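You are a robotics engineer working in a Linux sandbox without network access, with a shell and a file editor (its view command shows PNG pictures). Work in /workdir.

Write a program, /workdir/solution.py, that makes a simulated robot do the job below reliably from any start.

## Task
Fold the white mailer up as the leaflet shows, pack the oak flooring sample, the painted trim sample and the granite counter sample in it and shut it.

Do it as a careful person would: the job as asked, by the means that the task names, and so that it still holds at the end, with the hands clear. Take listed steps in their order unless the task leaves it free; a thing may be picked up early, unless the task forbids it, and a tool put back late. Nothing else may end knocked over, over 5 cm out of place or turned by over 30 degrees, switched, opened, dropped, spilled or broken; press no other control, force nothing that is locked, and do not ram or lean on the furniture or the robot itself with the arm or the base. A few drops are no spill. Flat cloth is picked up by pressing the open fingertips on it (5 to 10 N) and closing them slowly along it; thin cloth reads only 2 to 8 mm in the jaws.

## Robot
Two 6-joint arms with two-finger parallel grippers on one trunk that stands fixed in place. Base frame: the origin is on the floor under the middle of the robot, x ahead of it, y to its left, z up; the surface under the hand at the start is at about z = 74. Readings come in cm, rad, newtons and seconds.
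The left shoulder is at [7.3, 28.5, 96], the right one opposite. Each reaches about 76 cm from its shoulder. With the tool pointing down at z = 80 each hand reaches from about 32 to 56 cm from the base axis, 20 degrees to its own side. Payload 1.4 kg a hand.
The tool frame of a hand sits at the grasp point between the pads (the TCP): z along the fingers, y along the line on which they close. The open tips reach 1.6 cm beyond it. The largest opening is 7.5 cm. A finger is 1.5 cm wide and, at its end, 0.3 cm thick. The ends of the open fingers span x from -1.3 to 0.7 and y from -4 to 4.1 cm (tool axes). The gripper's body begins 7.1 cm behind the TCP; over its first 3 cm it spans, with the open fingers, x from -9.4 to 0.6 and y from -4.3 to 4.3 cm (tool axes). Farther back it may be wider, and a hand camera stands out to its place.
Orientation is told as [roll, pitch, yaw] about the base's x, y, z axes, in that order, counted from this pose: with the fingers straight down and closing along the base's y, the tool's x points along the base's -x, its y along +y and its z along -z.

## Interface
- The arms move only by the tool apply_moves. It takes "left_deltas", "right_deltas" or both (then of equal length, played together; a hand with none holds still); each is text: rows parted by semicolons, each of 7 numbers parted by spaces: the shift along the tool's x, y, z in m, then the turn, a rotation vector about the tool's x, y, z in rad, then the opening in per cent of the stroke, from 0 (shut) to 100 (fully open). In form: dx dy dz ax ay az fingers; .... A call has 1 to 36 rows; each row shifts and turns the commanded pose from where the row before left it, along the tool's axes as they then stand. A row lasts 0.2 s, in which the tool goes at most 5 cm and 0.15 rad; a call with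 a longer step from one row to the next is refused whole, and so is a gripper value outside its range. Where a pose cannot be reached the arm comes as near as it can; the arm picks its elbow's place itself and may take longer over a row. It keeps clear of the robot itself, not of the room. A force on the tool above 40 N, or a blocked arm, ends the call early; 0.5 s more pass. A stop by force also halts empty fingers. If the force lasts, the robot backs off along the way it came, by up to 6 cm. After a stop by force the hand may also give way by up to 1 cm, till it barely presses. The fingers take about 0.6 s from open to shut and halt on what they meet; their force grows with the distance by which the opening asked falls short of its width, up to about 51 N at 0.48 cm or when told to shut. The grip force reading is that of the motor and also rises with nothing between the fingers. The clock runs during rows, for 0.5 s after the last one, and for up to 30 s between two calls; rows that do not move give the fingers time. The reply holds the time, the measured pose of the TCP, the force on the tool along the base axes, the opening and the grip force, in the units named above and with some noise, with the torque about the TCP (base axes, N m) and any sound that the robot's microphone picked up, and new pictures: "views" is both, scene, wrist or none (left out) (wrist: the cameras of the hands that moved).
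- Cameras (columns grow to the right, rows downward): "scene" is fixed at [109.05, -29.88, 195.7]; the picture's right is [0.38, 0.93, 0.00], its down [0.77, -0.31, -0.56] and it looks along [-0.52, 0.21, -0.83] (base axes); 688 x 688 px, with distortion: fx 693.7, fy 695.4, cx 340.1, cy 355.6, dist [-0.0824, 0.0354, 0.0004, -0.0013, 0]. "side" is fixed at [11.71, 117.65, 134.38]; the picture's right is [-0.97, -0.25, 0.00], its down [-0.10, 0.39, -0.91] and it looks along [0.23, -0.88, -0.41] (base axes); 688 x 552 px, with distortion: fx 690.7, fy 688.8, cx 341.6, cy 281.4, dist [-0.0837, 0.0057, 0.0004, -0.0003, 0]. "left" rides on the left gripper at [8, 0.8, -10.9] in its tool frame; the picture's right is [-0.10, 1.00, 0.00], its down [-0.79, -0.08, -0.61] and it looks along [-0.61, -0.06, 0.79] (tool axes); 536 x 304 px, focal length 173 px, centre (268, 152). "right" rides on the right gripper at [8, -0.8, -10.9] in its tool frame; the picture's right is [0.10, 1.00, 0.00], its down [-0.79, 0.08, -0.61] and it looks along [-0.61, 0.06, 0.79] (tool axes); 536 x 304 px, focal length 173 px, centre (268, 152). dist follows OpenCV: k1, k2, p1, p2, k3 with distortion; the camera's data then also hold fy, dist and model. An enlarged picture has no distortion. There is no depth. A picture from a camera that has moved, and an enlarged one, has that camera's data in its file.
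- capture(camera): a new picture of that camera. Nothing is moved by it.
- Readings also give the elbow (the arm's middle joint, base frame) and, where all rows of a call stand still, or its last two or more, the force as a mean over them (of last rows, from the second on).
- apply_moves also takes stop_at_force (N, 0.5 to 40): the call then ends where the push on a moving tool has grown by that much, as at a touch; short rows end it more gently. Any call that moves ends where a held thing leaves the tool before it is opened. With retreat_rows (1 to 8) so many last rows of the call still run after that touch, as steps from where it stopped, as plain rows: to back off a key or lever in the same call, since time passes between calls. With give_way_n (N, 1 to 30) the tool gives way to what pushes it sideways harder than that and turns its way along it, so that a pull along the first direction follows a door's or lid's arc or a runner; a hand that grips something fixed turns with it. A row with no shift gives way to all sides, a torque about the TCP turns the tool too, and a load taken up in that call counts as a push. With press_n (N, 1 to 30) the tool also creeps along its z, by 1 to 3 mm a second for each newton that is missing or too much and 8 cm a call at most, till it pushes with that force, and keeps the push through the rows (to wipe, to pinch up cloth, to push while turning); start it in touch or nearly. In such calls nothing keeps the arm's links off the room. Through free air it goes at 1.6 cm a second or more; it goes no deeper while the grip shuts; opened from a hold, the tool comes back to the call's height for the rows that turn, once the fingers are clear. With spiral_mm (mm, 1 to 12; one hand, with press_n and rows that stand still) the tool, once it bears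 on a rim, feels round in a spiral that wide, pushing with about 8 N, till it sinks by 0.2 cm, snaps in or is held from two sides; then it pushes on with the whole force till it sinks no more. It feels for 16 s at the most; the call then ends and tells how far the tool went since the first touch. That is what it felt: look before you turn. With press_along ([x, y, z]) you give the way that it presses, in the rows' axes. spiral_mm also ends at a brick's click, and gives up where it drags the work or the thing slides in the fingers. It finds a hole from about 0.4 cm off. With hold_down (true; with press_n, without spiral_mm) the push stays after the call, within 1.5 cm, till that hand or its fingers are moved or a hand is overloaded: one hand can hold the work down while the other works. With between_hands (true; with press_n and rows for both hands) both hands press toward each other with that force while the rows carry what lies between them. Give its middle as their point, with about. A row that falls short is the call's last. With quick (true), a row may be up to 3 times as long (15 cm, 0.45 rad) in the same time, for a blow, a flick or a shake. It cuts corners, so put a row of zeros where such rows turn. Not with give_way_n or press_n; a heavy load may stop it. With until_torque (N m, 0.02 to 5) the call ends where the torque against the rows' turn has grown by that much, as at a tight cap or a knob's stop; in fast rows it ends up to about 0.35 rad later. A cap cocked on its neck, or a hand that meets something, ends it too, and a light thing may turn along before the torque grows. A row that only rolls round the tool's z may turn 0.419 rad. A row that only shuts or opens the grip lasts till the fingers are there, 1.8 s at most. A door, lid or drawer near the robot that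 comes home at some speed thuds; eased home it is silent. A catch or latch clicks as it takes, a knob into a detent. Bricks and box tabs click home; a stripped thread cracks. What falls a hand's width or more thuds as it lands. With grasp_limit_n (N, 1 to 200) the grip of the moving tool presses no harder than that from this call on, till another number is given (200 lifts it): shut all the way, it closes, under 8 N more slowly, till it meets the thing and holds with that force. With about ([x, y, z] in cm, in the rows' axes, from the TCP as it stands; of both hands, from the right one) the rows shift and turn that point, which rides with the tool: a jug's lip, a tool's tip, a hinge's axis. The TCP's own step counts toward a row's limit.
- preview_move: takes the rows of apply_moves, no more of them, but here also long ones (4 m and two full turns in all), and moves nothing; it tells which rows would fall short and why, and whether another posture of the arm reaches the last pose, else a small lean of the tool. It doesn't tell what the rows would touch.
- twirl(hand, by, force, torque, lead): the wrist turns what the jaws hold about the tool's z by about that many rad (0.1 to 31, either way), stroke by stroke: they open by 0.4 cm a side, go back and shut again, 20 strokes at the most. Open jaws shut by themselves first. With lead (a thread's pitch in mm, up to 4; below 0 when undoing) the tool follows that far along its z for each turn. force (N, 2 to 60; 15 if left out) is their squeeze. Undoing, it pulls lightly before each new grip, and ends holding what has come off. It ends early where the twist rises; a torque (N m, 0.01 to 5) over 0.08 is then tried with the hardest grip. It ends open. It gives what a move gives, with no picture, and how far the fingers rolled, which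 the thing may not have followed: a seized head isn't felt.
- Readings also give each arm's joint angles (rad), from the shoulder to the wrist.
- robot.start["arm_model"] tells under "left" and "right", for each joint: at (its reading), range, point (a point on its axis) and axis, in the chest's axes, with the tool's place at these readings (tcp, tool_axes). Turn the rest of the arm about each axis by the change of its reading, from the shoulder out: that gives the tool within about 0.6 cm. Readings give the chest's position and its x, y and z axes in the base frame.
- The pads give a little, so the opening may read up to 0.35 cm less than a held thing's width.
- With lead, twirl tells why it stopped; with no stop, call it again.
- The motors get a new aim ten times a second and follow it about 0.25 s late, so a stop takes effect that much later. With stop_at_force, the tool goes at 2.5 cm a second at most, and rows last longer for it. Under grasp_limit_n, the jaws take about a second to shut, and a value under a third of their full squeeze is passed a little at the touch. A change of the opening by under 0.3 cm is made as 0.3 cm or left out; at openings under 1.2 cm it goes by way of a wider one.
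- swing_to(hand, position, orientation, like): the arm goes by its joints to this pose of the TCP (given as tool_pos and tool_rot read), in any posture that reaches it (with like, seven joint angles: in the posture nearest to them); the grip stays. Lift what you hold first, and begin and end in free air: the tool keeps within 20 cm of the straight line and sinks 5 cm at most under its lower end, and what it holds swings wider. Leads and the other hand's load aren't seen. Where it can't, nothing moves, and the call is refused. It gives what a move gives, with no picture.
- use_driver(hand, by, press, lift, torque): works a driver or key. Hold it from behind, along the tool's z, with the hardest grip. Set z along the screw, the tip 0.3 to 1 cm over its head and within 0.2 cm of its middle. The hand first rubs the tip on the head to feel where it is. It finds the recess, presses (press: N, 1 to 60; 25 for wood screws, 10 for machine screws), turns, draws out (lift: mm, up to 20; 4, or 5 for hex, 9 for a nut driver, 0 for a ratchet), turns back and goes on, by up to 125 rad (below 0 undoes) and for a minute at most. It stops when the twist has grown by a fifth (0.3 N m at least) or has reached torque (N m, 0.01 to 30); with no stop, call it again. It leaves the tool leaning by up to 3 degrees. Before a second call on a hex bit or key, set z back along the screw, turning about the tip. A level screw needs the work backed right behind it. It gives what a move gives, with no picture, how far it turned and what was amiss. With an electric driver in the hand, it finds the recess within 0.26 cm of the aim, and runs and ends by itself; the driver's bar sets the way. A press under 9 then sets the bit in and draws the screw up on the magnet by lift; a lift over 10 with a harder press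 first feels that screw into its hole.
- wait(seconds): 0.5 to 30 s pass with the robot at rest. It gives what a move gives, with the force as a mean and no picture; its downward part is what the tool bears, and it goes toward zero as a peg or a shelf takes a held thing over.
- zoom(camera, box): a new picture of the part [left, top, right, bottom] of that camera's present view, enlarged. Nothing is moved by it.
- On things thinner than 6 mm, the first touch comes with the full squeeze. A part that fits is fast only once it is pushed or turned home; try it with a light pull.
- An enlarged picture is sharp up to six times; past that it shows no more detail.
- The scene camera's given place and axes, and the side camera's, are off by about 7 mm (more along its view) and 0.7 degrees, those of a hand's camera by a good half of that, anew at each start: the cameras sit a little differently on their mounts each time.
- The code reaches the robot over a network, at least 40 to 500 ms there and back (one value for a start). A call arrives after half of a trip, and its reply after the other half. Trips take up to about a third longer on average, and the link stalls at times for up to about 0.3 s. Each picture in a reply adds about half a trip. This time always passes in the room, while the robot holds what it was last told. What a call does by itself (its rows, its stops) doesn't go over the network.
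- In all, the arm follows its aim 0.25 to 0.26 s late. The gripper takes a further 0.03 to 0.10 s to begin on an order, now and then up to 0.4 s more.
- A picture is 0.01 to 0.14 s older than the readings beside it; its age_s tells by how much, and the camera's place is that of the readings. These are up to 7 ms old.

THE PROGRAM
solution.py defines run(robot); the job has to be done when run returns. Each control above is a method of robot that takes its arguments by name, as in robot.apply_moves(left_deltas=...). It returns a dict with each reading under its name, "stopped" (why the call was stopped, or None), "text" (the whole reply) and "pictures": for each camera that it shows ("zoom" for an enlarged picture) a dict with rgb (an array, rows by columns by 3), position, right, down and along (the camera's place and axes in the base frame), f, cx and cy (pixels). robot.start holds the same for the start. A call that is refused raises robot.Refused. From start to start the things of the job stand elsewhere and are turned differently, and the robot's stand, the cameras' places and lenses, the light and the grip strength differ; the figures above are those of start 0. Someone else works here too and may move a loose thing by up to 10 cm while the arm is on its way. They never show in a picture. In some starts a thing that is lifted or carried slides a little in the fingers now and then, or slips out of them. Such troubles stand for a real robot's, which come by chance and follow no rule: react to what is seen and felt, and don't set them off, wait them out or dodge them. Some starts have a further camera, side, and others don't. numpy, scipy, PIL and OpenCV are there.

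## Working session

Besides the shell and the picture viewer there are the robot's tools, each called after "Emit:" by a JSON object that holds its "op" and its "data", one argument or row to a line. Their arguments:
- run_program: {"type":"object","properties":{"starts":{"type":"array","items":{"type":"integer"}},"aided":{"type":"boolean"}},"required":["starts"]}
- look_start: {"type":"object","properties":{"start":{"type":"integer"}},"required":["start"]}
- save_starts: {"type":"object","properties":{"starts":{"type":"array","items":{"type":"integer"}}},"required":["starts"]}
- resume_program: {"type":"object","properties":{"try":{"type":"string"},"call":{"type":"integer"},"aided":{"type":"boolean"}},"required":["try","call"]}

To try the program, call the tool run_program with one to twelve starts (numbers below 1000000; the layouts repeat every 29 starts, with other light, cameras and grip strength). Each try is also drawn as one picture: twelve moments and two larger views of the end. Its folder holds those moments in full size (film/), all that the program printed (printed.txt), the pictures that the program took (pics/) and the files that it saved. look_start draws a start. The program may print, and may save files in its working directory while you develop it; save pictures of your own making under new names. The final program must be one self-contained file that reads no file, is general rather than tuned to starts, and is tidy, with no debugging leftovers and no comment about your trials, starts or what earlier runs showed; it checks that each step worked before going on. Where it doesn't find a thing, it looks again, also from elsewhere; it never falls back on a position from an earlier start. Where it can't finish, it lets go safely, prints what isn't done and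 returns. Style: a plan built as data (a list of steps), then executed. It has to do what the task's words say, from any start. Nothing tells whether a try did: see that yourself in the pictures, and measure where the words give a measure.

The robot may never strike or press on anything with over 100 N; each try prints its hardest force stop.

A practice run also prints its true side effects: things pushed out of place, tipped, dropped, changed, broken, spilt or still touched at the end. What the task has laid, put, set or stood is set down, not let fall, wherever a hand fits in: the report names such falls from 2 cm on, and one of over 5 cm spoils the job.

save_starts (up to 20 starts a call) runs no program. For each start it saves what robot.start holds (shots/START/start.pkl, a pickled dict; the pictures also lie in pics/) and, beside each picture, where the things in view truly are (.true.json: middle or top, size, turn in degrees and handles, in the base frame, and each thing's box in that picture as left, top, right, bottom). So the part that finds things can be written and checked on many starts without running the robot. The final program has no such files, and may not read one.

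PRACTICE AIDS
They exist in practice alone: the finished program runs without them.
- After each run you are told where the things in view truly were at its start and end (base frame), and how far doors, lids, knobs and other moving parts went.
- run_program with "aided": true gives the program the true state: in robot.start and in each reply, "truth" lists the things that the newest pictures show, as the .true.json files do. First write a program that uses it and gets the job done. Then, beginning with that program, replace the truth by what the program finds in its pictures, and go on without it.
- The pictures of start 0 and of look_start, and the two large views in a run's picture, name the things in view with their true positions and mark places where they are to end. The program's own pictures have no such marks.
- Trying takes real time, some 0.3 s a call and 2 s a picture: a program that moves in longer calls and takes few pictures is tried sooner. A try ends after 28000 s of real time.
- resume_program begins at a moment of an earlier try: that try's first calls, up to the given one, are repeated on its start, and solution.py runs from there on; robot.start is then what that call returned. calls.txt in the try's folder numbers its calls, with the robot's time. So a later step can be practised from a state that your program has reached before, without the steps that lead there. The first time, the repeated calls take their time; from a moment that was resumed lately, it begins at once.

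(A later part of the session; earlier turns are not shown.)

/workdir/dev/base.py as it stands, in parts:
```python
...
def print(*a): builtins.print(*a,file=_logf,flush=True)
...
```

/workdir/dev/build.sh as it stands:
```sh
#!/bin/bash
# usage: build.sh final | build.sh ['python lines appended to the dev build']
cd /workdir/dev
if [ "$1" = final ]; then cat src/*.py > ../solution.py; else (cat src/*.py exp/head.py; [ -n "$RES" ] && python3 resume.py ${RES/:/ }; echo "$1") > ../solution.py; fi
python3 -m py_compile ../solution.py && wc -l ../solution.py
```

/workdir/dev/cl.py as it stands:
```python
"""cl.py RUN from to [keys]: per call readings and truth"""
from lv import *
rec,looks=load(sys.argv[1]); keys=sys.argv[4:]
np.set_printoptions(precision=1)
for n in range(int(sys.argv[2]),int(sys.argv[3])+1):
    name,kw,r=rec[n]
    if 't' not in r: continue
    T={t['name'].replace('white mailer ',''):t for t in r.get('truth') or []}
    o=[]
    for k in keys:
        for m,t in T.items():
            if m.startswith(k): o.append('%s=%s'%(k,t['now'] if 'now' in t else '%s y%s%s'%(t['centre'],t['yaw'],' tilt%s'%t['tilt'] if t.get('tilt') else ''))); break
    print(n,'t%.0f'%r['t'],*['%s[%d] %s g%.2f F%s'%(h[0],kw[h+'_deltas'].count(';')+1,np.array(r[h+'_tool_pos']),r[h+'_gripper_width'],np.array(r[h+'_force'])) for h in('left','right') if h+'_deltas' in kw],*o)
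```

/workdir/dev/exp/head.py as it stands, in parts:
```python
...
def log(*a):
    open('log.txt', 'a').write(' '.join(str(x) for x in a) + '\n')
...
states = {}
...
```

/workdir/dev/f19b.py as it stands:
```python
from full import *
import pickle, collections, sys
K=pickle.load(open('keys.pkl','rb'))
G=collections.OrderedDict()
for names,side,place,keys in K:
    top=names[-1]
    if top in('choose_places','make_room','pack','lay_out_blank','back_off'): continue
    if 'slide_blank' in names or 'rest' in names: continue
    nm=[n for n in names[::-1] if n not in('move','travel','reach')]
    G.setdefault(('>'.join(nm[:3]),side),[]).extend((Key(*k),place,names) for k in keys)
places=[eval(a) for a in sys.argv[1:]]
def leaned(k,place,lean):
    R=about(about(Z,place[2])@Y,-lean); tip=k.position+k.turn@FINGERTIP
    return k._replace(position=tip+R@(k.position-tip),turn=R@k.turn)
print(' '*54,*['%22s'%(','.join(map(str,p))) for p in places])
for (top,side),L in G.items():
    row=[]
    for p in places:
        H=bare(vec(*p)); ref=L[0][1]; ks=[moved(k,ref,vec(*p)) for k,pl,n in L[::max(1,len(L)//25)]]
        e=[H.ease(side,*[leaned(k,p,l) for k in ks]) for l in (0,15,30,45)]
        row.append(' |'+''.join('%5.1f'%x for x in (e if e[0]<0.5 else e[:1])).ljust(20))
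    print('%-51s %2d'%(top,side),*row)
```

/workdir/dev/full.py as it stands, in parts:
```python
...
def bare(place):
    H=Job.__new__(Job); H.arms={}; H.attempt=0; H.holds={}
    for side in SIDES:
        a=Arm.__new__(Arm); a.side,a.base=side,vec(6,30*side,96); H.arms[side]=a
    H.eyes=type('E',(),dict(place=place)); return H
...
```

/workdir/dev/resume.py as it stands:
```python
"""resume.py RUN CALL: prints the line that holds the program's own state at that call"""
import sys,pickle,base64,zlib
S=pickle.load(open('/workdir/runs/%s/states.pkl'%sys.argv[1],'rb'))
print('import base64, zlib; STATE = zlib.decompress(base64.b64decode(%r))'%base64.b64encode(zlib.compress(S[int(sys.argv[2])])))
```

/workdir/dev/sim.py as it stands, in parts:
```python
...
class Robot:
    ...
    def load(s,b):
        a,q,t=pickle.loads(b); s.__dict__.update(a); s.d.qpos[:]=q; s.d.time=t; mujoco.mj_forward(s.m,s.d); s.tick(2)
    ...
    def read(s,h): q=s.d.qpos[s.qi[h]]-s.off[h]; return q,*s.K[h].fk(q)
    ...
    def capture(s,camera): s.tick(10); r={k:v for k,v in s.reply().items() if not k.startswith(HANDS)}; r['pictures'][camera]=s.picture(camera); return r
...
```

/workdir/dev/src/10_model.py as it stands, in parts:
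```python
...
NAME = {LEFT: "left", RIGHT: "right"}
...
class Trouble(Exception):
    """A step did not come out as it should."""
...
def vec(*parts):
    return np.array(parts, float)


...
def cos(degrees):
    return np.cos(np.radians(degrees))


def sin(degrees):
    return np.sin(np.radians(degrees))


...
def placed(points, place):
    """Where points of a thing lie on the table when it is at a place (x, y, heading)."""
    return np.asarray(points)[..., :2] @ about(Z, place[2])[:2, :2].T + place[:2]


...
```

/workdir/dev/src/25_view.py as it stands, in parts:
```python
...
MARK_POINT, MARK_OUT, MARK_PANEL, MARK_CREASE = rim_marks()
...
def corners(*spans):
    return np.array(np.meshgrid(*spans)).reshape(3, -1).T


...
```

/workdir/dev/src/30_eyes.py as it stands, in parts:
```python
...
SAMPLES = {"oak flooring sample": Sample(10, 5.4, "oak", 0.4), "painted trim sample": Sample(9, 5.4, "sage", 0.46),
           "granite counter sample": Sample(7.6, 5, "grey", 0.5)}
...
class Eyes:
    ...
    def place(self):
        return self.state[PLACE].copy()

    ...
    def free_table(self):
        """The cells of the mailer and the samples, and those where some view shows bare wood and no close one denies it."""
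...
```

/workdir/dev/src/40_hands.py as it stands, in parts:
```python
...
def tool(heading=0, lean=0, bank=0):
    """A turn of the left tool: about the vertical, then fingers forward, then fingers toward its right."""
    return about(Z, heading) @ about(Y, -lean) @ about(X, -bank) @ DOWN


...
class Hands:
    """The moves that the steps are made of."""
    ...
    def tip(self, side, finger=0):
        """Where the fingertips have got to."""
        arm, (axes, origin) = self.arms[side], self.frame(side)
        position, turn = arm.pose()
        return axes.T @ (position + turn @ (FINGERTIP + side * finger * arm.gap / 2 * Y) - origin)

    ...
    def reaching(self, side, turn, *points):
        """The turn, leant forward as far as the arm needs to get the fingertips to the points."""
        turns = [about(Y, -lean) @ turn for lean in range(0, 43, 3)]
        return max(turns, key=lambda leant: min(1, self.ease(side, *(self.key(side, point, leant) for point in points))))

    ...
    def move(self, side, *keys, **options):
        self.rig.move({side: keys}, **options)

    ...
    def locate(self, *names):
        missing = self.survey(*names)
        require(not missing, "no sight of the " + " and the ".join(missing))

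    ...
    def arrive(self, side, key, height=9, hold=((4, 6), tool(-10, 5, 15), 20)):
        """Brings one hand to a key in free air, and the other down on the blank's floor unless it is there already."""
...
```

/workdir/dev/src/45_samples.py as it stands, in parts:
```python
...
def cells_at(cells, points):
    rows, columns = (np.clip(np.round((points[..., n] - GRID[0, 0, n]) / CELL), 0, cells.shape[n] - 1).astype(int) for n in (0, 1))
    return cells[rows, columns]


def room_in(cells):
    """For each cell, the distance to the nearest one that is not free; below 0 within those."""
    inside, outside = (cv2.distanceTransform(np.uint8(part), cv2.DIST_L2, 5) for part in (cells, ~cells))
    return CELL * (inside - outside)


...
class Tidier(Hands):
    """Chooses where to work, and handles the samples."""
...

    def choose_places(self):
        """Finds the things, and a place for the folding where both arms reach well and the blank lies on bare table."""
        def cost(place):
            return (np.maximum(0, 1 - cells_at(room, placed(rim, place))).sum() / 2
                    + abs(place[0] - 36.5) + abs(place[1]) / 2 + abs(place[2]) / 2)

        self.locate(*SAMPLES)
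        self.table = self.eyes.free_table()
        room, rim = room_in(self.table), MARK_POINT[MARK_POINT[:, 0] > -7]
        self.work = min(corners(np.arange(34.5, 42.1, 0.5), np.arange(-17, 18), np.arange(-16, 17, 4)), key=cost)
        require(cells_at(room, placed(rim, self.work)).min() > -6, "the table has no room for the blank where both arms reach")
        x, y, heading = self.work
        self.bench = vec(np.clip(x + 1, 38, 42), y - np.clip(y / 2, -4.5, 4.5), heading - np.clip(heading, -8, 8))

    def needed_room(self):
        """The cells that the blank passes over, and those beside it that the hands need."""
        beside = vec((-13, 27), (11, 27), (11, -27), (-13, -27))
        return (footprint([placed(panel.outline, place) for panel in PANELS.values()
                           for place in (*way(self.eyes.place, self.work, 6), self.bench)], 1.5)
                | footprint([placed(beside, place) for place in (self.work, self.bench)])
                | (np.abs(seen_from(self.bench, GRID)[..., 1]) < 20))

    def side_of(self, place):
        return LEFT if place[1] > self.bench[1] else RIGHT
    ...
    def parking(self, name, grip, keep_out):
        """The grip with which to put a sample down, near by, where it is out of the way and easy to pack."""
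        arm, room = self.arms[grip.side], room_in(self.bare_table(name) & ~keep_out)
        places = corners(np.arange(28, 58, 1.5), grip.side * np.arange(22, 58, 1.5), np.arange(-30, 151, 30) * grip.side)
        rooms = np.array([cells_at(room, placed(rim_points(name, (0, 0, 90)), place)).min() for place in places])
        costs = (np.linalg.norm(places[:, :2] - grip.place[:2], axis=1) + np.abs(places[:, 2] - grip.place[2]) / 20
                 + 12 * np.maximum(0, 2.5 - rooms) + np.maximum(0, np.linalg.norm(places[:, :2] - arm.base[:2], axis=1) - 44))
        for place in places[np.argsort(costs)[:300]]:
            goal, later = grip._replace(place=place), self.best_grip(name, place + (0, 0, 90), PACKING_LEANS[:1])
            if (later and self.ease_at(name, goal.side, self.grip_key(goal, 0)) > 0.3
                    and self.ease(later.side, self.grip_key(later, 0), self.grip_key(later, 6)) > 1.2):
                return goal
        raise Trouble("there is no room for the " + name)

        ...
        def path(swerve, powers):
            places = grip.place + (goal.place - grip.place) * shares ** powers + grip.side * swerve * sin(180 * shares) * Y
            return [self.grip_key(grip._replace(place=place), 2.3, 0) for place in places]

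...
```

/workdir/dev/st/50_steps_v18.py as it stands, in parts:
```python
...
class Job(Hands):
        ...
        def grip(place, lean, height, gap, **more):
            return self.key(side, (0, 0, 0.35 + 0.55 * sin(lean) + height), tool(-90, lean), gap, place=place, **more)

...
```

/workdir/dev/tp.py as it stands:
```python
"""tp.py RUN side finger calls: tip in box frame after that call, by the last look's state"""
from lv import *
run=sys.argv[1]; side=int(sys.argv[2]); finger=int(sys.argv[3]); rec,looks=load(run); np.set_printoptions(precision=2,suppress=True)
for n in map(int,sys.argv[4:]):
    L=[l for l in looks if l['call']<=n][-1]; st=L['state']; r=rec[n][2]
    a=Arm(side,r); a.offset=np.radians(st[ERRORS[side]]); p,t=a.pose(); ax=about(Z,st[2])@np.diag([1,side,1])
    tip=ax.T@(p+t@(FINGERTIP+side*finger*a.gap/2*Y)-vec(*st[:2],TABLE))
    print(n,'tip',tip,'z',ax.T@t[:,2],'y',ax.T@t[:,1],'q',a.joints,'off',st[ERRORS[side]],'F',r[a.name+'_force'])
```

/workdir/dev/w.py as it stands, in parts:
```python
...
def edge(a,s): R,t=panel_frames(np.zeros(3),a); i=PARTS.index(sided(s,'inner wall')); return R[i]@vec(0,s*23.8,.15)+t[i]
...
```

View /workdir/pics/m.png

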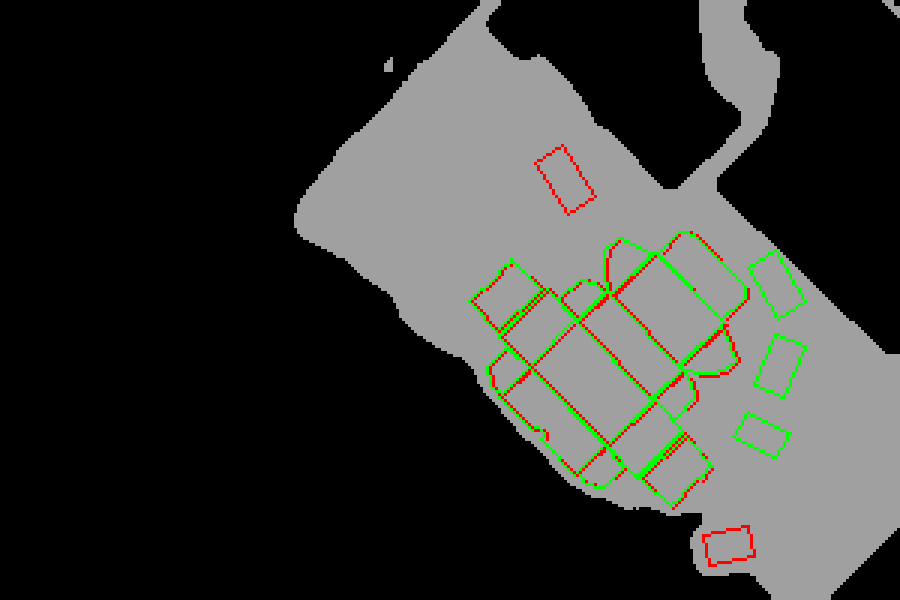

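```bash
cd /workdir/dev; python3 - <<'E'
p='src/45_samples.py'; s=open(p).read()
a=s.index("    def choose_places(self):"); b=s.index("    def needed_room")
s=s[:a]+'''    def choose_places(self):
        """Finds the things, and places for the blank and for the box where both arms reach well and the table is bare.

        Where the table has no room for the whole blank, a side flap may hang over its edge.
        """
        def fitting(points, x, y):
            def cost(place):
                return (np.maximum(0, 1 - cells_at(room, placed(points, place))).sum()
                        + 2 * abs(place[0] - x) + abs(place[1] - y) + abs(place[2] - place[1] // 10 * 4 * (place[1] < -10)))

            return min(corners(np.arange(34.5, 42.1, 0.5), np.arange(-14, 14.1, 0.5), (-8, -4, 0, 4, 8)), key=cost)

        self.locate(*SAMPLES)
        self.table = self.eyes.free_table()
        room, (along, across, _) = room_in(self.table), MARK_POINT.T
        for rim in (MARK_POINT[along > -7], MARK_POINT[(along > 4) & (np.abs(across) < 19)]):
            self.work = fitting(rim, 36.5, 0)
            if cells_at(room, placed(rim, self.work)).min() > -4:
                self.bench = fitting(corners(np.arange(-6, 6.1, 1.5), (-10, 10), 0), max(38, self.work[0] + 1), self.work[1] / 2)
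                return
        raise Trouble("the table has no room for the blank where both arms reach")

'''+s[b:]
s=s.replace("corners(np.arange(28, 58, 1.5), grip.side * np.arange(22, 58, 1.5),","corners(np.arange(25, 58, 1.5), grip.side * np.arange(22, 67, 1.5),")
open(p,'w').write(s)
E
cat > wp2.py <<'E'
"""wp2.py RUN...: work and bench from the recorded free table"""
from full import *
import pickle,sys,glob,time,os
for d in sorted(sum((glob.glob('/workdir/runs/%s*'%a) for a in sys.argv[1:]),[])):
    if not os.path.exists(d+'/states.pkl'): continue
    st=[pickle.loads(v) for v in pickle.load(open(d+'/states.pkl','rb')).values()]
    if len(st)<2: continue
    s=st[1]; J=Tidier.__new__(Tidier); J.locate=lambda *a:0
    class E: free_table=lambda self: s['job']['table']
    J.eyes=E(); t=time.time(); J.choose_places(); n=int(d.split('start')[1])
    print(d[14:],n%29,s['job']['work'],s['job']['bench'],'->',J.work,J.bench,'%.1fs'%(time.time()-t))
E
sed -i 's/ + abs(place\[2\] - place\[1\] \/\/ 10 \* 4 \* (place\[1\] < -10)))/ + abs(place[2] - place[1] \/ 3))/' src/45_samples.py; ./build.sh "TRIES=3"; cat full.py | head -20; python3 wp2.py 065 060 061 062
```

```text
2036 ../solution.py
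import glob
exec(''.join(open(p).read() for p in sorted(glob.glob('/workdir/dev/src/*.py'))))
np.set_printoptions(suppress=True, precision=1, linewidth=250)
def bare(place):
    H=Job.__new__(Job); H.arms={}; H.attempt=0; H.holds={}
    for side in SIDES:
        a=Arm.__new__(Arm); a.side,a.base=side,vec(6,30*side,96); H.arms[side]=a
    H.eyes=type('E',(),dict(place=place)); return H
def cloud(place,A):
    R,T=panel_frames(place,[A[c] for c in CREASES])
    return np.vstack([np.vstack(np.linspace(P.outline,np.roll(P.outline,1,0),12))@R[i].T+T[i] for i,P in enumerate(PANELS.values())])
060_start156 11 [38.  0.  0.] [39.  0.  0.] -> [38.  0.  0.] [39.  0.  0.] 0.3s
060_start157 12 [37.  0.  0.] [38.  0.  0.] -> [37.  0.  0.] [38.  0.  0.] 0.3s
060_start158 13 [36.5  0.   0. ] [38.  0.  0.] -> [36.5  0.   0. ] [38.  0.  0.] 0.3s
060_start159 14 [37.  0.  0.] [38.  0.  0.] -> [37.  0.  0.] [38.  0.  0.] 0.3s
060_start160 15 [34.5 -3.   0. ] [38.  -1.5  0. ] -> [34.5 -2.5  0. ] [38. -1.  0.] 0.3s
060_start161 16 [38.  0.  0.] [39.  0.  0.] -> [38.  0.  0.] [39.  0.  0.] 0.3s
060_start162 17 [36.5  0.   0. ] [38.  0.  0.] -> [36.5  0.   0. ] [38.  0.  0.] 0.3s
060_start163 18 [38.5  0.   0. ] [39.5  0.   0. ] -> [38.5  0.   0. ] [39.5  0.   0. ] 0.3s
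060_start165 20 [38.  0.  0.] [39.  0.  0.] -> [38.  0.  0.] [39.  0.  0.] 0.3s
060_start166 21 [36.5  0.   0. ] [38.  0.  0.] -> [36.5  0.   0. ] [38.  0.  0.] 0.3s
060_start167 22 [36.5  0.   0. ] [38.  0.  0.] -> [36.5  0.   0. ] [38.  0.  0.] 0.3s
060_start168 23 [37.5  0.   0. ] [38.5  0.   0. ] -> [37.5  0.   0. ] [38.5  0.   0. ] 0.3s
061_start169 24 [37.5  0.   0. ] [38.5  0.   0. ] -> [37.5  0.   0. ] [38.5  0.   0. ] 0.3s
061_start170 25 [36.5  0.   0. ] [38.  0.  0.] -> [36.5  0.   0. ] [38.  0.  0.] 0.3s
061_start171 26 [36.5  0.   0. ] [38.  0.  0.] -> [36.5  0.   0. ] [38.  0.  0.] 0.3s
061_start172 27 [36.5  0.   0. ] [38.  0.  0.] -> [36.5  0.   0. ] [38.  0.  0.] 0.3s
061_start173 28 [35.  0.  0.] [38.  0.  0.] -> [35.  0.  0.] [38.  0.  0.] 0.3s
061_start174 0 [36.5 -9.   0. ] [38.  -4.5  0. ] -> [36.5 -7.  -4. ] [38.  -3.5  0. ] 0.3s
061_start175 1 [35.  0.  0.] [38.  0.  0.] -> [35.  0.  0.] [38.  0.  0.] 0.3s
061_start176 2 [35.5 -9.   0. ] [38.  -4.5  0. ] -> [35.5 -7.5 -4. ] [38.  -3.5  0. ] 0.3s
061_start177 3 [36.  0.  0.] [38.  0.  0.] -> [36.  0.  0.] [38.  0.  0.] 0.3s
061_start178 4 [34.5 -9.   0. ] [38.  -4.5  0. ] -> [34.5 -7.5 -4. ] [38.  -3.5  0. ] 0.3s
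061_start179 5 [37.  0.  0.] [38.  0.  0.] -> [37.  0.  0.] [38.  0.  0.] 0.3s
061_start180 6 [36.5  0.   0. ] [38.  0.  0.] -> [36.5  0.   0. ] [38.  0.  0.] 0.3s
062_start181 7 [36.5  0.   0. ] [38.  0.  0.] -> [36.5  0.   0. ] [38.  0.  0.] 0.3s
062_start182 8 [35.  0.  0.] [38.  0.  0.] -> [35.  0.  0.] [38.  0.  0.] 0.3s
062_start183 9 [37.5 -1.   0. ] [38.5 -0.5  0. ] -> [37.5 -0.5  0. ] [38.5  0.   0. ] 0.3s
062_start184 10 [36.5  0.   0. ] [38.  0.  0.] -> [36.5  0.   0. ] [38.  0.  0.] 0.3s
062_start185 11 [38.  0.  0.] [39.  0.  0.] -> [38.  0.  0.] [39.  0.  0.] 0.3s
062_start186 12 [37.  0.  0.] [38.  0.  0.] -> [37.  0.  0.] [38.  0.  0.] 0.3s
062_start187 13 [36.5  0.   0. ] [38.  0.  0.] -> [36.5  0.   0. ] [38.  0.  0.] 0.3s
062_start188 14 [39.  0.  0.] [40.  0.  0.] -> [39.  0.  0.] [40.  0.  0.] 0.3s
062_start189 15 [35. -3.  0.] [38.  -1.5  0. ] -> [35. -3.  0.] [38.  -1.5  0. ] 0.3s
062_start190 16 [38.  0.  0.] [39.  0.  0.] -> [38.  0.  0.] [39.  0.  0.] 0.3s
062_start191 17 [36.5  0.   0. ] [38.  0.  0.] -> [36.5  0.   0. ] [38.  0.  0.] 0.3s
062_start192 18 [38.5  0.   0. ] [39.5  0.   0. ] -> [38.5  0.   0. ] [39.5  0.   0. ] 0.3s
065_start19 19 [ 42. -17. -16.] [ 42.  -12.5  -8. ] -> [ 38. -13.  -4.] [ 41. -14.  -4.] 0.4s
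```

```bash
cd /workdir/dev; python3 - <<'E'
p='src/45_samples.py'; s=open(p).read()
a=s.index("        def fitting(points"); b=s.index("    def needed_room")
s=s[:a]+'''        def fitting(points, wanted):
            def cost(place):
                return np.maximum(0, 1 - cells_at(room, placed(points, place))).sum() + np.abs(place - wanted) @ (2, 1, 1)

            return min(corners(np.arange(34.5, 42.1, 0.5), np.arange(-14, 15), (-8, -4, 0, 4, 8)), key=cost)

        self.locate(*SAMPLES)
        self.table = self.eyes.free_table()
        room, (along, across, _) = room_in(self.table), MARK_POINT.T
        for rim in (MARK_POINT[along > -7], MARK_POINT[(along > 4) & (np.abs(across) < 19)]):
            self.work = x, y, heading = fitting(rim, (36.5, 0, 0))
            if cells_at(room, placed(rim, self.work)).min() > -4:
                self.bench = fitting(corners(np.arange(-5, 6, 2), (-9, 9), 0), (max(38, x + 1), y / 2, 2 * heading))
                return
        raise Trouble("the table has no room for the blank where both arms reach")

'''+s[b:]
open(p,'w').write(s)
E
./build.sh "TRIES=3"; python3 wp2.py 065 061_start174 061_start176 061_start178 062_start189 045_start106 043_start19;  python3 f19b.py 38,-13,-4 41,-12,-4 41,-12,-8 2>&1 | cut -c1-130 | awk '/-[0-9]+\.[0-9]/'
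```

```text
2035 ../solution.py
043_start19 19 [36.5  0.   0. ] [38.  0.  0.] -> [36.5  0.   0. ] [38.  0.  0.] 0.2s
fold_back_ear>lift_edge>arrive                       1  | -0.5  5.3  9.7  5.3  | -2.7  3.3  9.1  8.3  | -4.1  2.0  8.1  9.1
fold_back_ear>lift_edge                              1  | -5.0  0.2  5.6 10.7  | -6.9 -1.5  4.1  9.7  | -8.0 -2.4  3.4  9.2
raise_back_wall>take_back_ear                        1  | -4.3  1.1  6.5  9.1  | -6.1 -0.5  5.1  9.5  | -7.0 -1.1  4.7 10.0
raise_back_wall>swing_back_wall                      1  | -3.9  1.6 -0.4 -4.0  | -5.7  0.0  2.1 -3.5  | -6.6 -0.7  1.8 -3.3
fold_tuck>hold_lid                                  -1  | -0.3 -2.1 -4.3 -8.1  |  1.1                 |  2.3               
fold_wings                                          -1  | -0.6 -2.6 -5.3-10.0  |  1.0                 |  2.3               
fold_wings>square_wings                             -1  | -0.8 -6.7-15.8-18.5  |  0.3 -4.3-12.5-15.8  |  0.3 -4.4-12.3-16.7
shut_lid>lower_lid                                  -1  | -3.6 -6.5-10.4 -7.6  | -2.3 -4.8 -8.3 -9.4  | -1.4 -3.8 -7.0-10.8Traceback (most recent call last):
  File "/workdir/dev/wp2.py", line 10, in <module>
    J.eyes=E(); t=time.time(); J.choose_places(); n=int(d.split('start')[1])
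                               ~~~~~~~~~~~~~~~^^
  File "<string>", line 1163, in choose_places
  File "<string>", line 1116, in room_in
TypeError: bad operand type for unary ~: 'NoneType'
```

```bash
cd /workdir/dev; python3 wp2.py 065 061_start174 061_start176 061_start178 062_start189
```

```text
061_start174 0 [36.5 -9.   0. ] [38.  -4.5  0. ] -> [36.5 -9.   0. ] [38. -5.  0.] 0.2s
061_start176 2 [35.5 -9.   0. ] [38.  -4.5  0. ] -> [35.5 -9.   0. ] [38. -5.  0.] 0.2s
061_start178 4 [34.5 -9.   0. ] [38.  -4.5  0. ] -> [34.5 -9.   0. ] [38. -5.  0.] 0.1s
062_start189 15 [35. -3.  0.] [38.  -1.5  0. ] -> [35. -3.  0.] [38. -2.  0.] 0.2s
065_start19 19 [ 42. -17. -16.] [ 42.  -12.5  -8. ] -> [ 39.5 -14.    0. ] [ 41. -14.   0.] 0.3s
```

Emit:
{"op": "run_program", "data": {
  "starts": [19],
  "aided": true
}}

```text
start 19: the program ran to its end; ended at 216 s after 127 calls; force stops 0; side effects: none; picture: runs/066_start19/film.png
truly, at the start (base frame, cm): white mailer middle [36.2, -24.5, 74.1], turned -137.0 degrees; oak flooring sample middle [70.8, -20.5, 74.8], turned -148.0 degrees; white mailer inside top [36.5, -24.8, 74.3], turned -137.0 degrees; painted trim sample middle [38.5, -55.9, 74.8], turned -26.0 degrees; granite counter sample middle [8.7, -46.8, 74.8], turned -77.0 degrees; white mailer left front ear middle [38.5, -10.3, 74.1], turned to -0.0 degrees (shut 90.0, open 0.0); white mailer front wall middle [30.1, -18.0, 74.1], turned to 0.0 degrees (shut 90.0, open 0.0); white mailer right inner wall middle [21.1, -38.6, 74.1], turned to 0.0 degrees (shut 90.0, open 0.0); white mailer left outer wall middle [45.7, -15.7, 74.1], turned to -0.0 degrees (shut 90.0, open 0.0); white mailer left wall top middle [48.5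, -13.1, 74.1], turned to 0.0 degrees (shut 90.0, open 0.0); white mailer left inner wall middle [51.3, -10.5, 74.1], turned to 0.0 degrees (shut 90.0, open 0.0); white mailer right wall top middle [23.9, -36.0, 74.1], turned to 0.0 degrees (shut 90.0, open 0.0); white mailer right front ear middle [21.9, -25.9, 74.1], turned to -0.0 degrees (shut 90.0, open 0.0); white mailer right outer wall middle [26.8, -33.3, 74.1], turned to -0.0 degrees (shut 90.0, open 0.0); white mailer right back ear middle [33.9, -38.7, 74.1], turned to 0.0 degrees (shut 90.0, open 0.0); white mailer right lid wing middle [40.3, -44.9, 74.1], turned to 0.0 degrees (shut 90.0, open 0.0)
truly, at the end (base frame, cm): white mailer middle [39.9, -16.5, 74.1], turned -96.0 degrees; oak flooring sample middle [36.6, -66.6, 74.8], turned 180.0 degrees; white mailer inside top [40.3, -16.6, 74.3], turned -96.0 degrees; painted trim sample middle [38.5, -55.9, 74.8], turned -26.0 degrees; granite counter sample middle [24.7, -58.7, 74.8], turned -31.0 degrees; white mailer right back ear middle [47.4, -28.8, 74.2], turned to 0.0 degrees (shut 90.0, open 0.0); white mailer right outer wall middle [38.5, -29.3, 74.2], turned to 0.0 degrees (shut 90.0, open 0.0); white mailer back wall middle [48.8, -17.5, 74.2], turned to 0.0 degrees (shut 90.0, open 0.0); white mailer right wall top middle [38.1, -33.2, 74.2], turned to 0.2 degrees (shut 90.0, open 0.0); white mailer right front ear middle [29.9, -26.9, 74.2], turned to 0.1 degrees (shut 90.0, open 0.0); white mailer right inner wall middle [37.7, -37.0, 74.2], turned to 0.0 degrees (shut 90.0, open 0.0); white mailer right lid wing middle [56.3, -29.2, 74.2], turned to 0.0 degrees (shut 90.0, open 0.0); white mailer front wall middle [31.0, -15.5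, 74.2], turned to 0.0 degrees (shut 90.0, open 0.0); white mailer lid middle [57.6, -18.4, 74.2], turned to -0.0 degrees (shut 90.0, open 0.0); white mailer left back ear middle [49.9, -6.1, 74.2], turned to 0.0 degrees (shut 90.0, open 0.0); white mailer left outer wall middle [41.3, -3.7, 74.2], turned to 0.0 degrees (shut 90.0, open 0.0)
truly, parts that move: white mailer left front ear turns from 90 (shut) to 0 (open) degrees: -0 at the start, -0 to -0 on the way, 0 at the end; white mailer front wall turns from 90 (shut) to 0 (open) degrees: 0 at the start, 0 to 0 on the way, 0 at the end; white mailer right inner wall turns from 90 (shut) to 0 (open) degrees: 0 at the start, 0 to 0 on the way, 0 at the end; white mailer left outer wall turns from 90 (shut) to 0 (open) degrees: -0 at the start, -0 to -0 on the way, 0 at the end; white mailer left wall top turns from 90 (shut) to 0 (open) degrees: 0 at the start, 0 to 0.2 on the way, 0.2 at the end; white mailer left inner wall turns from 90 (shut) to 0 (open) degrees: 0 at the start, 0 to 0 on the way, 0 at the end; white mailer right wall top turns from 90 (shut) to 0 (open) degrees: 0 at the start, 0 to 0.2 on the way, 0.2 at the end; white mailer right front ear turns from 90 (shut) to 0 (open) degrees: -0 at the start, -0 to 0.1 on the way, 0.1 at the end
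Could not crease the left back ear: the ear stays down. Not done: crease the left back ear; crease the left inner wall; crease the right back ear; crease the right inner wall; stand the front wall up; fold the right front ear in; fold the left front ear in; raise the back wall; roll the left side over and lock it; roll the right side over and lock it; stand the box free; pack the oak flooring sample; pack the painted trim sample; pack the granite counter sample; fold the tuck; fold the wings; shut the lid.
```

```bash
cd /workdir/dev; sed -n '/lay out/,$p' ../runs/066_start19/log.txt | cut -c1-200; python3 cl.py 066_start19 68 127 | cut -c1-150
```

```text
== lay out the blank call 54 t86
  L11 c59 t99 reach<slide_blank q0.91 [ 36.3 -23.5 -45.9] d [0.1 1.  1.1]
  L12 c63 t107 slide_blank<lay_out_blank q0.93 [ 39.7 -16.1 -12.2] d [-0.2  1.1  1.8]
  L13 c67 t113 reach<slide_blank q0.93 [ 39.7 -16.  -12.1] d [-0.2  1.2  1.9]
  L14 c71 t120 slide_blank<lay_out_blank q0.94 [ 39.7 -14.3  -4. ] d [-0.2  1.4  2. ]
== crease the left back ear call 71 t120
  L15 c75 t126 reach<arrive q0.96 [ 39.7 -14.3  -3.9] d [-0.2  1.4  2.1]
  L16 c81 t140 fold_back_ear q0.93 [ 39.8 -14.3  -4.1] d [-0.1  1.4  1.9]
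  TROUBLE the ear stays down @ fold_back_ear call 81 | l tip [ 7.7  7.2 15.6] gap 5.47 F [-6.4  5.4 -3.4] | r tip [4.  5.9 0.5] gap 0.00 F [ 0.3 -0.6 25.6]
     call 82 every row is in reach
     call 84 every row is in reach
  L17 c88 t148 back_off q0.91 [ 39.8 -14.6  -4.1] d [-0.1  1.3  1.9]
== crease the left back ear attempt 1 call 88 t148
  L18 c92 t153 reach<arrive q0.73 [ 39.8 -14.6  -4. ] d [-0.1  1.3  2. ]
  L19 c98 t167 fold_back_ear q0.94 [ 39.8 -14.7  -4.5] d [-0.1  1.3  1.5]
  TROUBLE the ear stays down @ fold_back_ear call 98 | l tip [ 7.7  7.1 15.1] gap 5.58 F [-4.2  4.4 -2.3] | r tip [3.9 6.1 0.5] gap 0.00 F [ 1.6 -0.6 25. ]
     call 99 every row is in reach
     call 101 every row is in reach
  L20 c105 t176 back_off q0.91 [ 39.8 -15.   -4.4] d [-0.1  1.2  1.6]
== crease the left back ear attempt 2 call 105 t176
  L21 c109 t182 survey<locate q0.86 [ 39.8 -15.1  -4.1] d [-0.1  1.1  1.9]
  L22 c113 t186 survey<locate q0.84 [ 39.7 -15.1  -4.1] d [-0.2  1.1  1.9]
     find oak f [ 38.1 -65.    6.7] d [1.5 1.6 6.7]
     find paint [ 39.7 -54.4 157.8] d [1.2 1.5 3.8]
     find grani [ 26.  -57.5 -35.7] d [ 1.3  1.2 -4.7]
  L23 c117 t194 reach<arrive q0.95 [ 39.7 -15.   -4. ] d [-0.2  1.2  2. ]
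  L24 c123 t208 fold_back_ear q0.93 [ 39.7 -15.1  -4.5] d [-0.2  1.2  1.5]
  TROUBLE the ear stays down @ fold_back_ear call 123 | l tip [ 6.5  7.4 15. ] gap 5.47 F [-7.6  7.2 -2.6] | r tip [4.1 6.3 0.5] gap 0.00 F [ 1.1 -2.2 23.6]
== let go call 123 t208
     call 124 every row is in reach
     call 126 every row is in reach
END t216 calls 127
68 t120 l[18] [40.5 -4.4 82. ] g0.00 F[ 3.8 -4.  -0.8] r[18] [ 39.7 -28.   80.6] g0.00 F[ 1.1 -0.1 -3.9]
72 t126 l[14] [49.  -5.8 80.7] g5.47 F[0.8 0.3 0.4] r[14] [ 43.2 -22.6  77.4] g0.00 F[0.4 1.1 2.7]
76 t130 r[7] [ 42.9 -22.5  75.5] g0.00 F[ 1.1 -0.8 21.9]
77 t133 l[8] [48.4 -7.8 78. ] g5.52 F[6.5 0.8 1.5]
78 t140 l[31] [ 48.  -11.1  93. ] g5.47 F[-6.4  5.4 -3.4]
83 t145 l[6] [ 45.   -8.7 100.3] g6.28 F[ 1.3 -1.4 -0.2]
85 t148 r[9] [ 42.9 -23.4  84.6] g2.50 F[ 5.1  0.5 -1.2]
89 t153 l[10] [49.7 -6.5 81.3] g5.58 F[ 0.9 -2.4  2.6] r[10] [ 43.1 -22.9  77.7] g0.00 F[-0.6  0.   0.2]
93 t158 r[7] [ 42.8 -23.   75.5] g0.00 F[ 0.8 -0.4 24.2]
94 t160 l[8] [48.5 -8.2 78. ] g5.62 F[-5.2 11.3  4.5]
95 t167 l[31] [ 47.7 -11.2  92.4] g5.58 F[-4.2  4.4 -2.3]
100 t172 l[6] [ 45.3  -9.8 100.9] g6.38 F[ 3.2 -1.5  0.7]
102 t176 r[9] [ 42.7 -24.1  84.7] g2.50 F[-4.8 -0.3 -1.5]
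106 t182 l[15] [ 38.   35.1 101.3] g7.28 F[-2.2 -0.9 -2.3] r[15] [ 34.3 -37.1 101. ] g7.50 F[ 0.4  0.2 -0.9]
110 t186 l[8] [31.3 12.2 99.5] g7.28 F[-0.6 -0.2  0.2] r[8] [ 30.2 -15.3  99.3] g7.50 F[1.3 0.3 0.4]
114 t194 l[17] [47.9 -5.4 80.5] g5.47 F[-3.2  2.   2. ] r[17] [ 43.1 -23.6  77.6] g0.00 F[ 0.1 -0.1  0.6]
118 t198 r[7] [ 43.  -23.7  75.5] g0.00 F[ 3.8 -0.1 22.9]
119 t200 l[8] [47.3 -8.2 77.9] g5.52 F[-4.2 10.3  6.2]
120 t208 l[31] [ 46.8 -11.3  92.2] g5.47 F[-7.6  7.2 -2.6]
125 t212 l[6] [44.3 -8.9 99.9] g6.28 F[ 0.1 -0.1 -1.8]
127 t216 r[9] [ 42.9 -24.8  84.6] g2.50 F[-0.8  0.8 -1.8]
```

```bash
cd /workdir/dev; python3 tp.py 066_start19 1 1 76 77 94 119; echo; python3 cl.py 062_start181 38 44 | cut -c1-140; python3 tp.py 062_start181 1 1 42 43;  grep -m1 "crease the left back ear" ../runs/061_start174/log.txt; grep -m1 "crease the left back ear" ../runs/061_start176/log.txt; grep -c "left back ear attempt" ../runs/06[012]_start*/log.txt | grep -v ":0"; grep -c "right back ear attempt" ../runs/06[012]_start*/log.txt | grep -v ":0"
```

```text
76 tip [ 8.53 14.92  3.26] z [ 0.36 -0.19 -0.91] y [ 0.06  0.98 -0.18] q [-0.66  0.93  1.22  0.45 -0.01 -0.44] off [ 2.59  0.45  0.56  5.91 -0.91 -4.53] F [0.7, -0.1, 0.9]
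77 tip [ 8.2  13.    0.59] z [ 0.35 -0.2  -0.92] y [ 0.08  0.98 -0.18] q [-0.7   1.02  1.17  0.43 -0.01 -0.46] off [ 2.59  0.45  0.56  5.91 -0.91 -4.53] F [6.5, 0.8, 1.5]
94 tip [ 7.15 13.06 -0.2 ] z [ 0.39 -0.14 -0.91] y [ 0.07  0.99 -0.13] q [-0.73  1.    1.22  0.35 -0.1  -0.47] off [ 1.99  1.    0.69  7.7  -0.5  -5.35] F [-5.2, 11.3, 4.5]
119 tip [ 7.12 13.18  0.45] z [ 0.29 -0.24 -0.93] y [ 0.08  0.97 -0.22] q [-0.69  1.02  1.16  0.45  0.06 -0.45] off [ 2.55  0.55  0.23  6.33 -1.34 -4.98] F [-4.2, 10.3, 6.2]

38 t44 l[13] [45.4 12.5 78.7] g5.50 F[-6.   1.9  0.9] r[13] [40.7 -7.  77.8] g0.00 F[-0.5  0.4  1.5]
42 t47 r[7] [40.2 -7.1 75.6] g0.00 F[-1.7 -1.6 25.4]
43 t49 l[8] [45.1 10.7 76.2] g5.54 F[-2.   7.8  3.6]
44 t56 l[31] [45.3  7.5 90.5] g5.50 F[ 0.2  0.  -2.2]
42 tip [ 8.57 15.16  2.56] z [ 0.   -0.19 -0.98] y [-0.01  0.98 -0.19] q [-0.32  0.87  1.37  0.81  0.19 -0.28] off [ 0.95  0.21 -0.24  1.54 -0.55 -2.03] F [-1.6, -0.8, -0.8]
43 tip [ 8.33 13.35  0.05] z [ 0.   -0.19 -0.98] y [ 0.    0.98 -0.19] q [-0.36  0.93  1.38  0.74  0.19 -0.31] off [ 0.95  0.21 -0.24  1.54 -0.55 -2.03] F [-2.0, 7.8, 3.6]
== crease the left back ear call 37 t41
== crease the left back ear call 50 t72
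../runs/061_start174/log.txt:1
```

```bash
cd /workdir/dev; cat build.sh; cat > exp/le1.py <<'E'
def lift_edge(self, side, hinge, width, end):
    R = self.rig.robot; ims = []
    def snap(tag):
        r = R.capture(camera=NAME[side]); im = np.ascontiguousarray(r['pictures'][NAME[side]]['rgb'][60:230, 150:390, ::-1]); im = cv2.resize(im, None, fx=1.7, fy=1.7, interpolation=cv2.INTER_CUBIC)
        cv2.putText(im, tag, (5, 20), 0, 0.6, (0, 255, 255), 2); ims.append(im)
        np.set_printoptions(precision=2)
        log('   ', tag, 'tip', self.tip(side, 1), 'F', self.arms[side].force, 'ear', R.T.get('left back ear', (0, {}))[1].get('now'), R.T.get('left back ear', (0, {}))[0] - R.n)
    def key(at, **more):
        return self.key(side, at + 0.5 * turn[0, 2] * Z, turn, 5.5, 1, **more)
    def preload():
        return [key(edge, push=-share * press * Y - 3.5 * Z, pace=0.8) for share in (0, 0.5, 1)]
    def swung(angle, load=1):
        ray, onward = vec(0, cos(angle), sin(angle)), vec(0, -sin(angle), cos(angle))
        push = np.interp(angle, (0, 10), (-1, 1.5)) * onward - np.interp(angle, (20, 60), (press, 3)) * ray
        return key(edge - width * Y + np.interp(angle, (70, 105), (width, width - 1)) * ray, push=load * push, pace=5)
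    edge, press, away = vec(*hinge, 0) + width * Y, 7.5, vec(0, 1.5 - width, 14)
    turn = self.reaching(side, tool(0, 0, (11, 8, 14, 11, 6, 17)[self.attempt % 6]), vec(hinge[0], hinge[1] - 2.5, 8))
    self.arrive(side, key(edge + 1.4 * Y + 2.6 * Z)); snap('above')
    self.move(side, key(edge + 1.4 * Y - 0.2 * Z, pace=1.4), key(edge + 1.4 * Y, push=-3 * Z)); snap('down')
    self.move(side, key(edge + 1.4 * Y, push=-6 * Z), key(edge + 1.4 * Y, push=-6 * Z)); snap('down6')
    self.move(side, key(edge + 1.4 * Y, push=-3 * Z), preload()[0]); snap('edge')
    self.move(side, *preload()); snap('preload')
    edge = self.tip(side, 1) - max(0, (self.tip(side, 1) - edge)[1] - 0.3) * Y
    for a in (5, 10, 16, 22, 32, 46, 60):
        self.move(side, swung(a)); snap('a%d' % a)
    self.move(side, swung(60, 0), key(edge + away, pace=2))
    cv2.imwrite('lift%d.png' % self.attempt, np.vstack([np.hstack(ims[i:i + 4]) for i in (0, 4, 8)]))
Hands.lift_edge = lift_edge
E
RES=066_start19:71 ./build.sh "TRIES=1
$(cat exp/le1.py)"
```

```text
#!/bin/bash
# usage: build.sh final | build.sh ['python lines appended to the dev build']
cd /workdir/dev
if [ "$1" = final ]; then cat src/*.py > ../solution.py; else (cat src/*.py exp/head.py; [ -n "$RES" ] && python3 resume.py ${RES/:/ }; echo "$1") > ../solution.py; fi
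python3 -m py_compile ../solution.py && wc -l ../solution.py
2064 ../solution.py
```

Emit:
{"op": "resume_program", "data": {
  "try": "066_start19",
  "call": 71,
  "aided": true
}}

```text
start 19: the program ran to its end; ended at 156 s after 32 calls; force stops 0; side effects: sample box is still touched; picture: runs/067_start19/film.png
truly, at the start (base frame, cm): white mailer middle [36.2, -24.5, 74.1], turned -137.0 degrees; oak flooring sample middle [70.8, -20.5, 74.8], turned -148.0 degrees; white mailer inside top [36.5, -24.8, 74.3], turned -137.0 degrees; painted trim sample middle [38.5, -55.9, 74.8], turned -26.0 degrees; granite counter sample middle [8.7, -46.8, 74.8], turned -77.0 degrees; white mailer left front ear middle [38.5, -10.3, 74.1], turned to -0.0 degrees (shut 90.0, open 0.0); white mailer front wall middle [30.1, -18.0, 74.1], turned to 0.0 degrees (shut 90.0, open 0.0); white mailer right inner wall middle [21.1, -38.6, 74.1], turned to 0.0 degrees (shut 90.0, open 0.0); white mailer left outer wall middle [45.7, -15.7, 74.1], turned to -0.0 degrees (shut 90.0, open 0.0); white mailer left wall top middle [48.5, -13.1, 74.1], turned to 0.0 degrees (shut 90.0, open 0.0); white mailer left inner wall middle [51.3, -10.5, 74.1], turned to 0.0 degrees (shut 90.0, open 0.0); white mailer right wall top middle [23.9, -36.0, 74.1], turned to 0.0 degrees (shut 90.0, open 0.0); white mailer right front ear middle [21.9, -25.9, 74.1], turned to -0.0 degrees (shut 90.0, open 0.0); white mailer right outer wall middle [26.8, -33.3, 74.1], turned to -0.0 degrees (shut 90.0, open 0.0); white mailer right back ear middle [33.9, -38.7, 74.1], turned to 0.0 degrees (shut 90.0, open 0.0); white mailer right lid wing middle [40.3, -44.9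, 74.1], turned to 0.0 degrees (shut 90.0, open 0.0)
truly, at the end (base frame, cm): white mailer middle [39.9, -15.7, 74.1], turned -96.0 degrees; oak flooring sample middle [36.6, -66.6, 74.8], turned 180.0 degrees; white mailer inside top [40.3, -15.7, 74.3], turned -96.0 degrees; painted trim sample middle [38.5, -55.9, 74.8], turned -26.0 degrees; granite counter sample middle [24.7, -58.7, 74.8], turned -31.0 degrees; white mailer right back ear middle [47.5, -27.9, 74.2], turned to 0.0 degrees (shut 90.0, open 0.0); white mailer right outer wall middle [38.6, -28.5, 74.2], turned to 0.0 degrees (shut 90.0, open 0.0); white mailer back wall middle [48.8, -16.6, 74.1], turned to 0.0 degrees (shut 90.0, open 0.0); white mailer right wall top middle [38.2, -32.4, 74.2], turned to 0.2 degrees (shut 90.0, open 0.0); white mailer right front ear middle [30.0, -26.1, 74.2], turned to 0.1 degrees (shut 90.0, open 0.0); white mailer front wall middle [31.0, -14.7, 74.2], turned to 0.0 degrees (shut 90.0, open 0.0); white mailer right lid wing middle [56.4, -28.3, 74.2], turned to 0.0 degrees (shut 90.0, open 0.0); white mailer right inner wall middle [37.8, -36.2, 74.2], turned to 0.0 degrees (shut 90.0, open 0.0); white mailer lid middle [57.6, -17.5, 74.1], turned to -0.0 degrees (shut 90.0, open 0.0); white mailer left back ear middle [49.9, -5.2, 74.2], turned to -0.0 degrees (shut 90.0, open 0.0); white mailer left outer wall middle [41.2, -2.8, 74.2], turned to 0.0 degrees (shut 90.0, open 0.0)
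truly, parts that move: white mailer left front ear turns from 90 (shut) to 0 (open) degrees: -0 at the start, -0 to -0 on the way, 0 at the end; white mailer front wall turns from 90 (shut) to 0 (open) degrees: 0 at the start, 0 to 0 on the way, 0 at the end; white mailer right inner wall turns from 90 (shut) to 0 (open) degrees: 0 at the start, 0 to 0 on the way, 0 at the end; white mailer left outer wall turns from 90 (shut) to 0 (open) degrees: -0 at the start, -0 to -0 on the way, 0 at the end; white mailer left wall top turns from 90 (shut) to 0 (open) degrees: 0 at the start, 0 to 0.2 on the way, 0.2 at the end; white mailer left inner wall turns from 90 (shut) to 0 (open) degrees: 0 at the start, 0 to 0 on the way, 0 at the end; white mailer right wall top turns from 90 (shut) to 0 (open) degrees: 0 at the start, 0 to 0.2 on the way, 0.2 at the end; white mailer right front ear turns from 90 (shut) to 0 (open) degrees: -0 at the start, -0 to 0.1 on the way, 0.1 at the end
```

```bash
cd /workdir; cat runs/067_start19/log.txt | cut -c1-150; ls runs/067_start19
```

```text
== crease the left back ear call 0 t122
  L0 c4 t126 reach<arrive q0.96 [ 39.7 -14.3  -3.9] d [-0.2  1.4  2.1]
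    above tip [ 8.49 14.91  3.32] F [-0.8  1.1  0.5] ear 0.0 0
    down tip [ 8.39 15.26  0.37] F [-1.6  1.4  6.2] ear 0.0 0
    down6 tip [ 8.4  15.22  0.31] F [ 3.3 -3.9  8.4] ear 0.0 0
    edge tip [ 8.34 14.86  0.41] F [1.4 0.3 5. ] ear 0.0 0
    preload tip [ 8.41 13.04  0.58] F [3.5 2.8 4.2] ear 0.0 0
    a5 tip [7.99 8.89 2.12] F [ 5.2 -5.7 -2.3] ear -0.0 0
    a10 tip [8.25 8.02 3.1 ] F [ 1.5 -0.5 -1.7] ear -0.0 0
    a16 tip [8.33 7.86 3.62] F [ 1.4 -0.6 -0.8] ear -0.0 0
    a22 tip [7.95 7.95 3.93] F [ 4.7 -3.2 -0.4] ear -0.0 0
    a32 tip [7.55 8.67 3.85] F [-2.9  1.8 -1.5] ear -0.0 0
    a46 tip [7.75 9.19 4.43] F [-7.6  6.9  0.2] ear -0.0 0
    a60 tip [7.87 9.12 4.72] F [-4.2  4.2  0. ] ear -0.0 0
  L1 c32 t154 fold_back_ear q0.76 [ 39.72 -14.27  -4.08] d [-0.18  1.43  1.92]
  TROUBLE the ear stays down @ fold_back_ear call 32 | l tip [ 8.63  6.81 15.79] gap 5.47 F [-6.1  6.  -3.4] | r tip [3.98 5.92 0.5 ] gap 0.00 F [ 0.4
GAVE UP
END t154 calls 32
calls.txt
film
film.png
lift0.png
log.txt
pics
printed.txt
rec.pkl
solution.py
states.pkl
```

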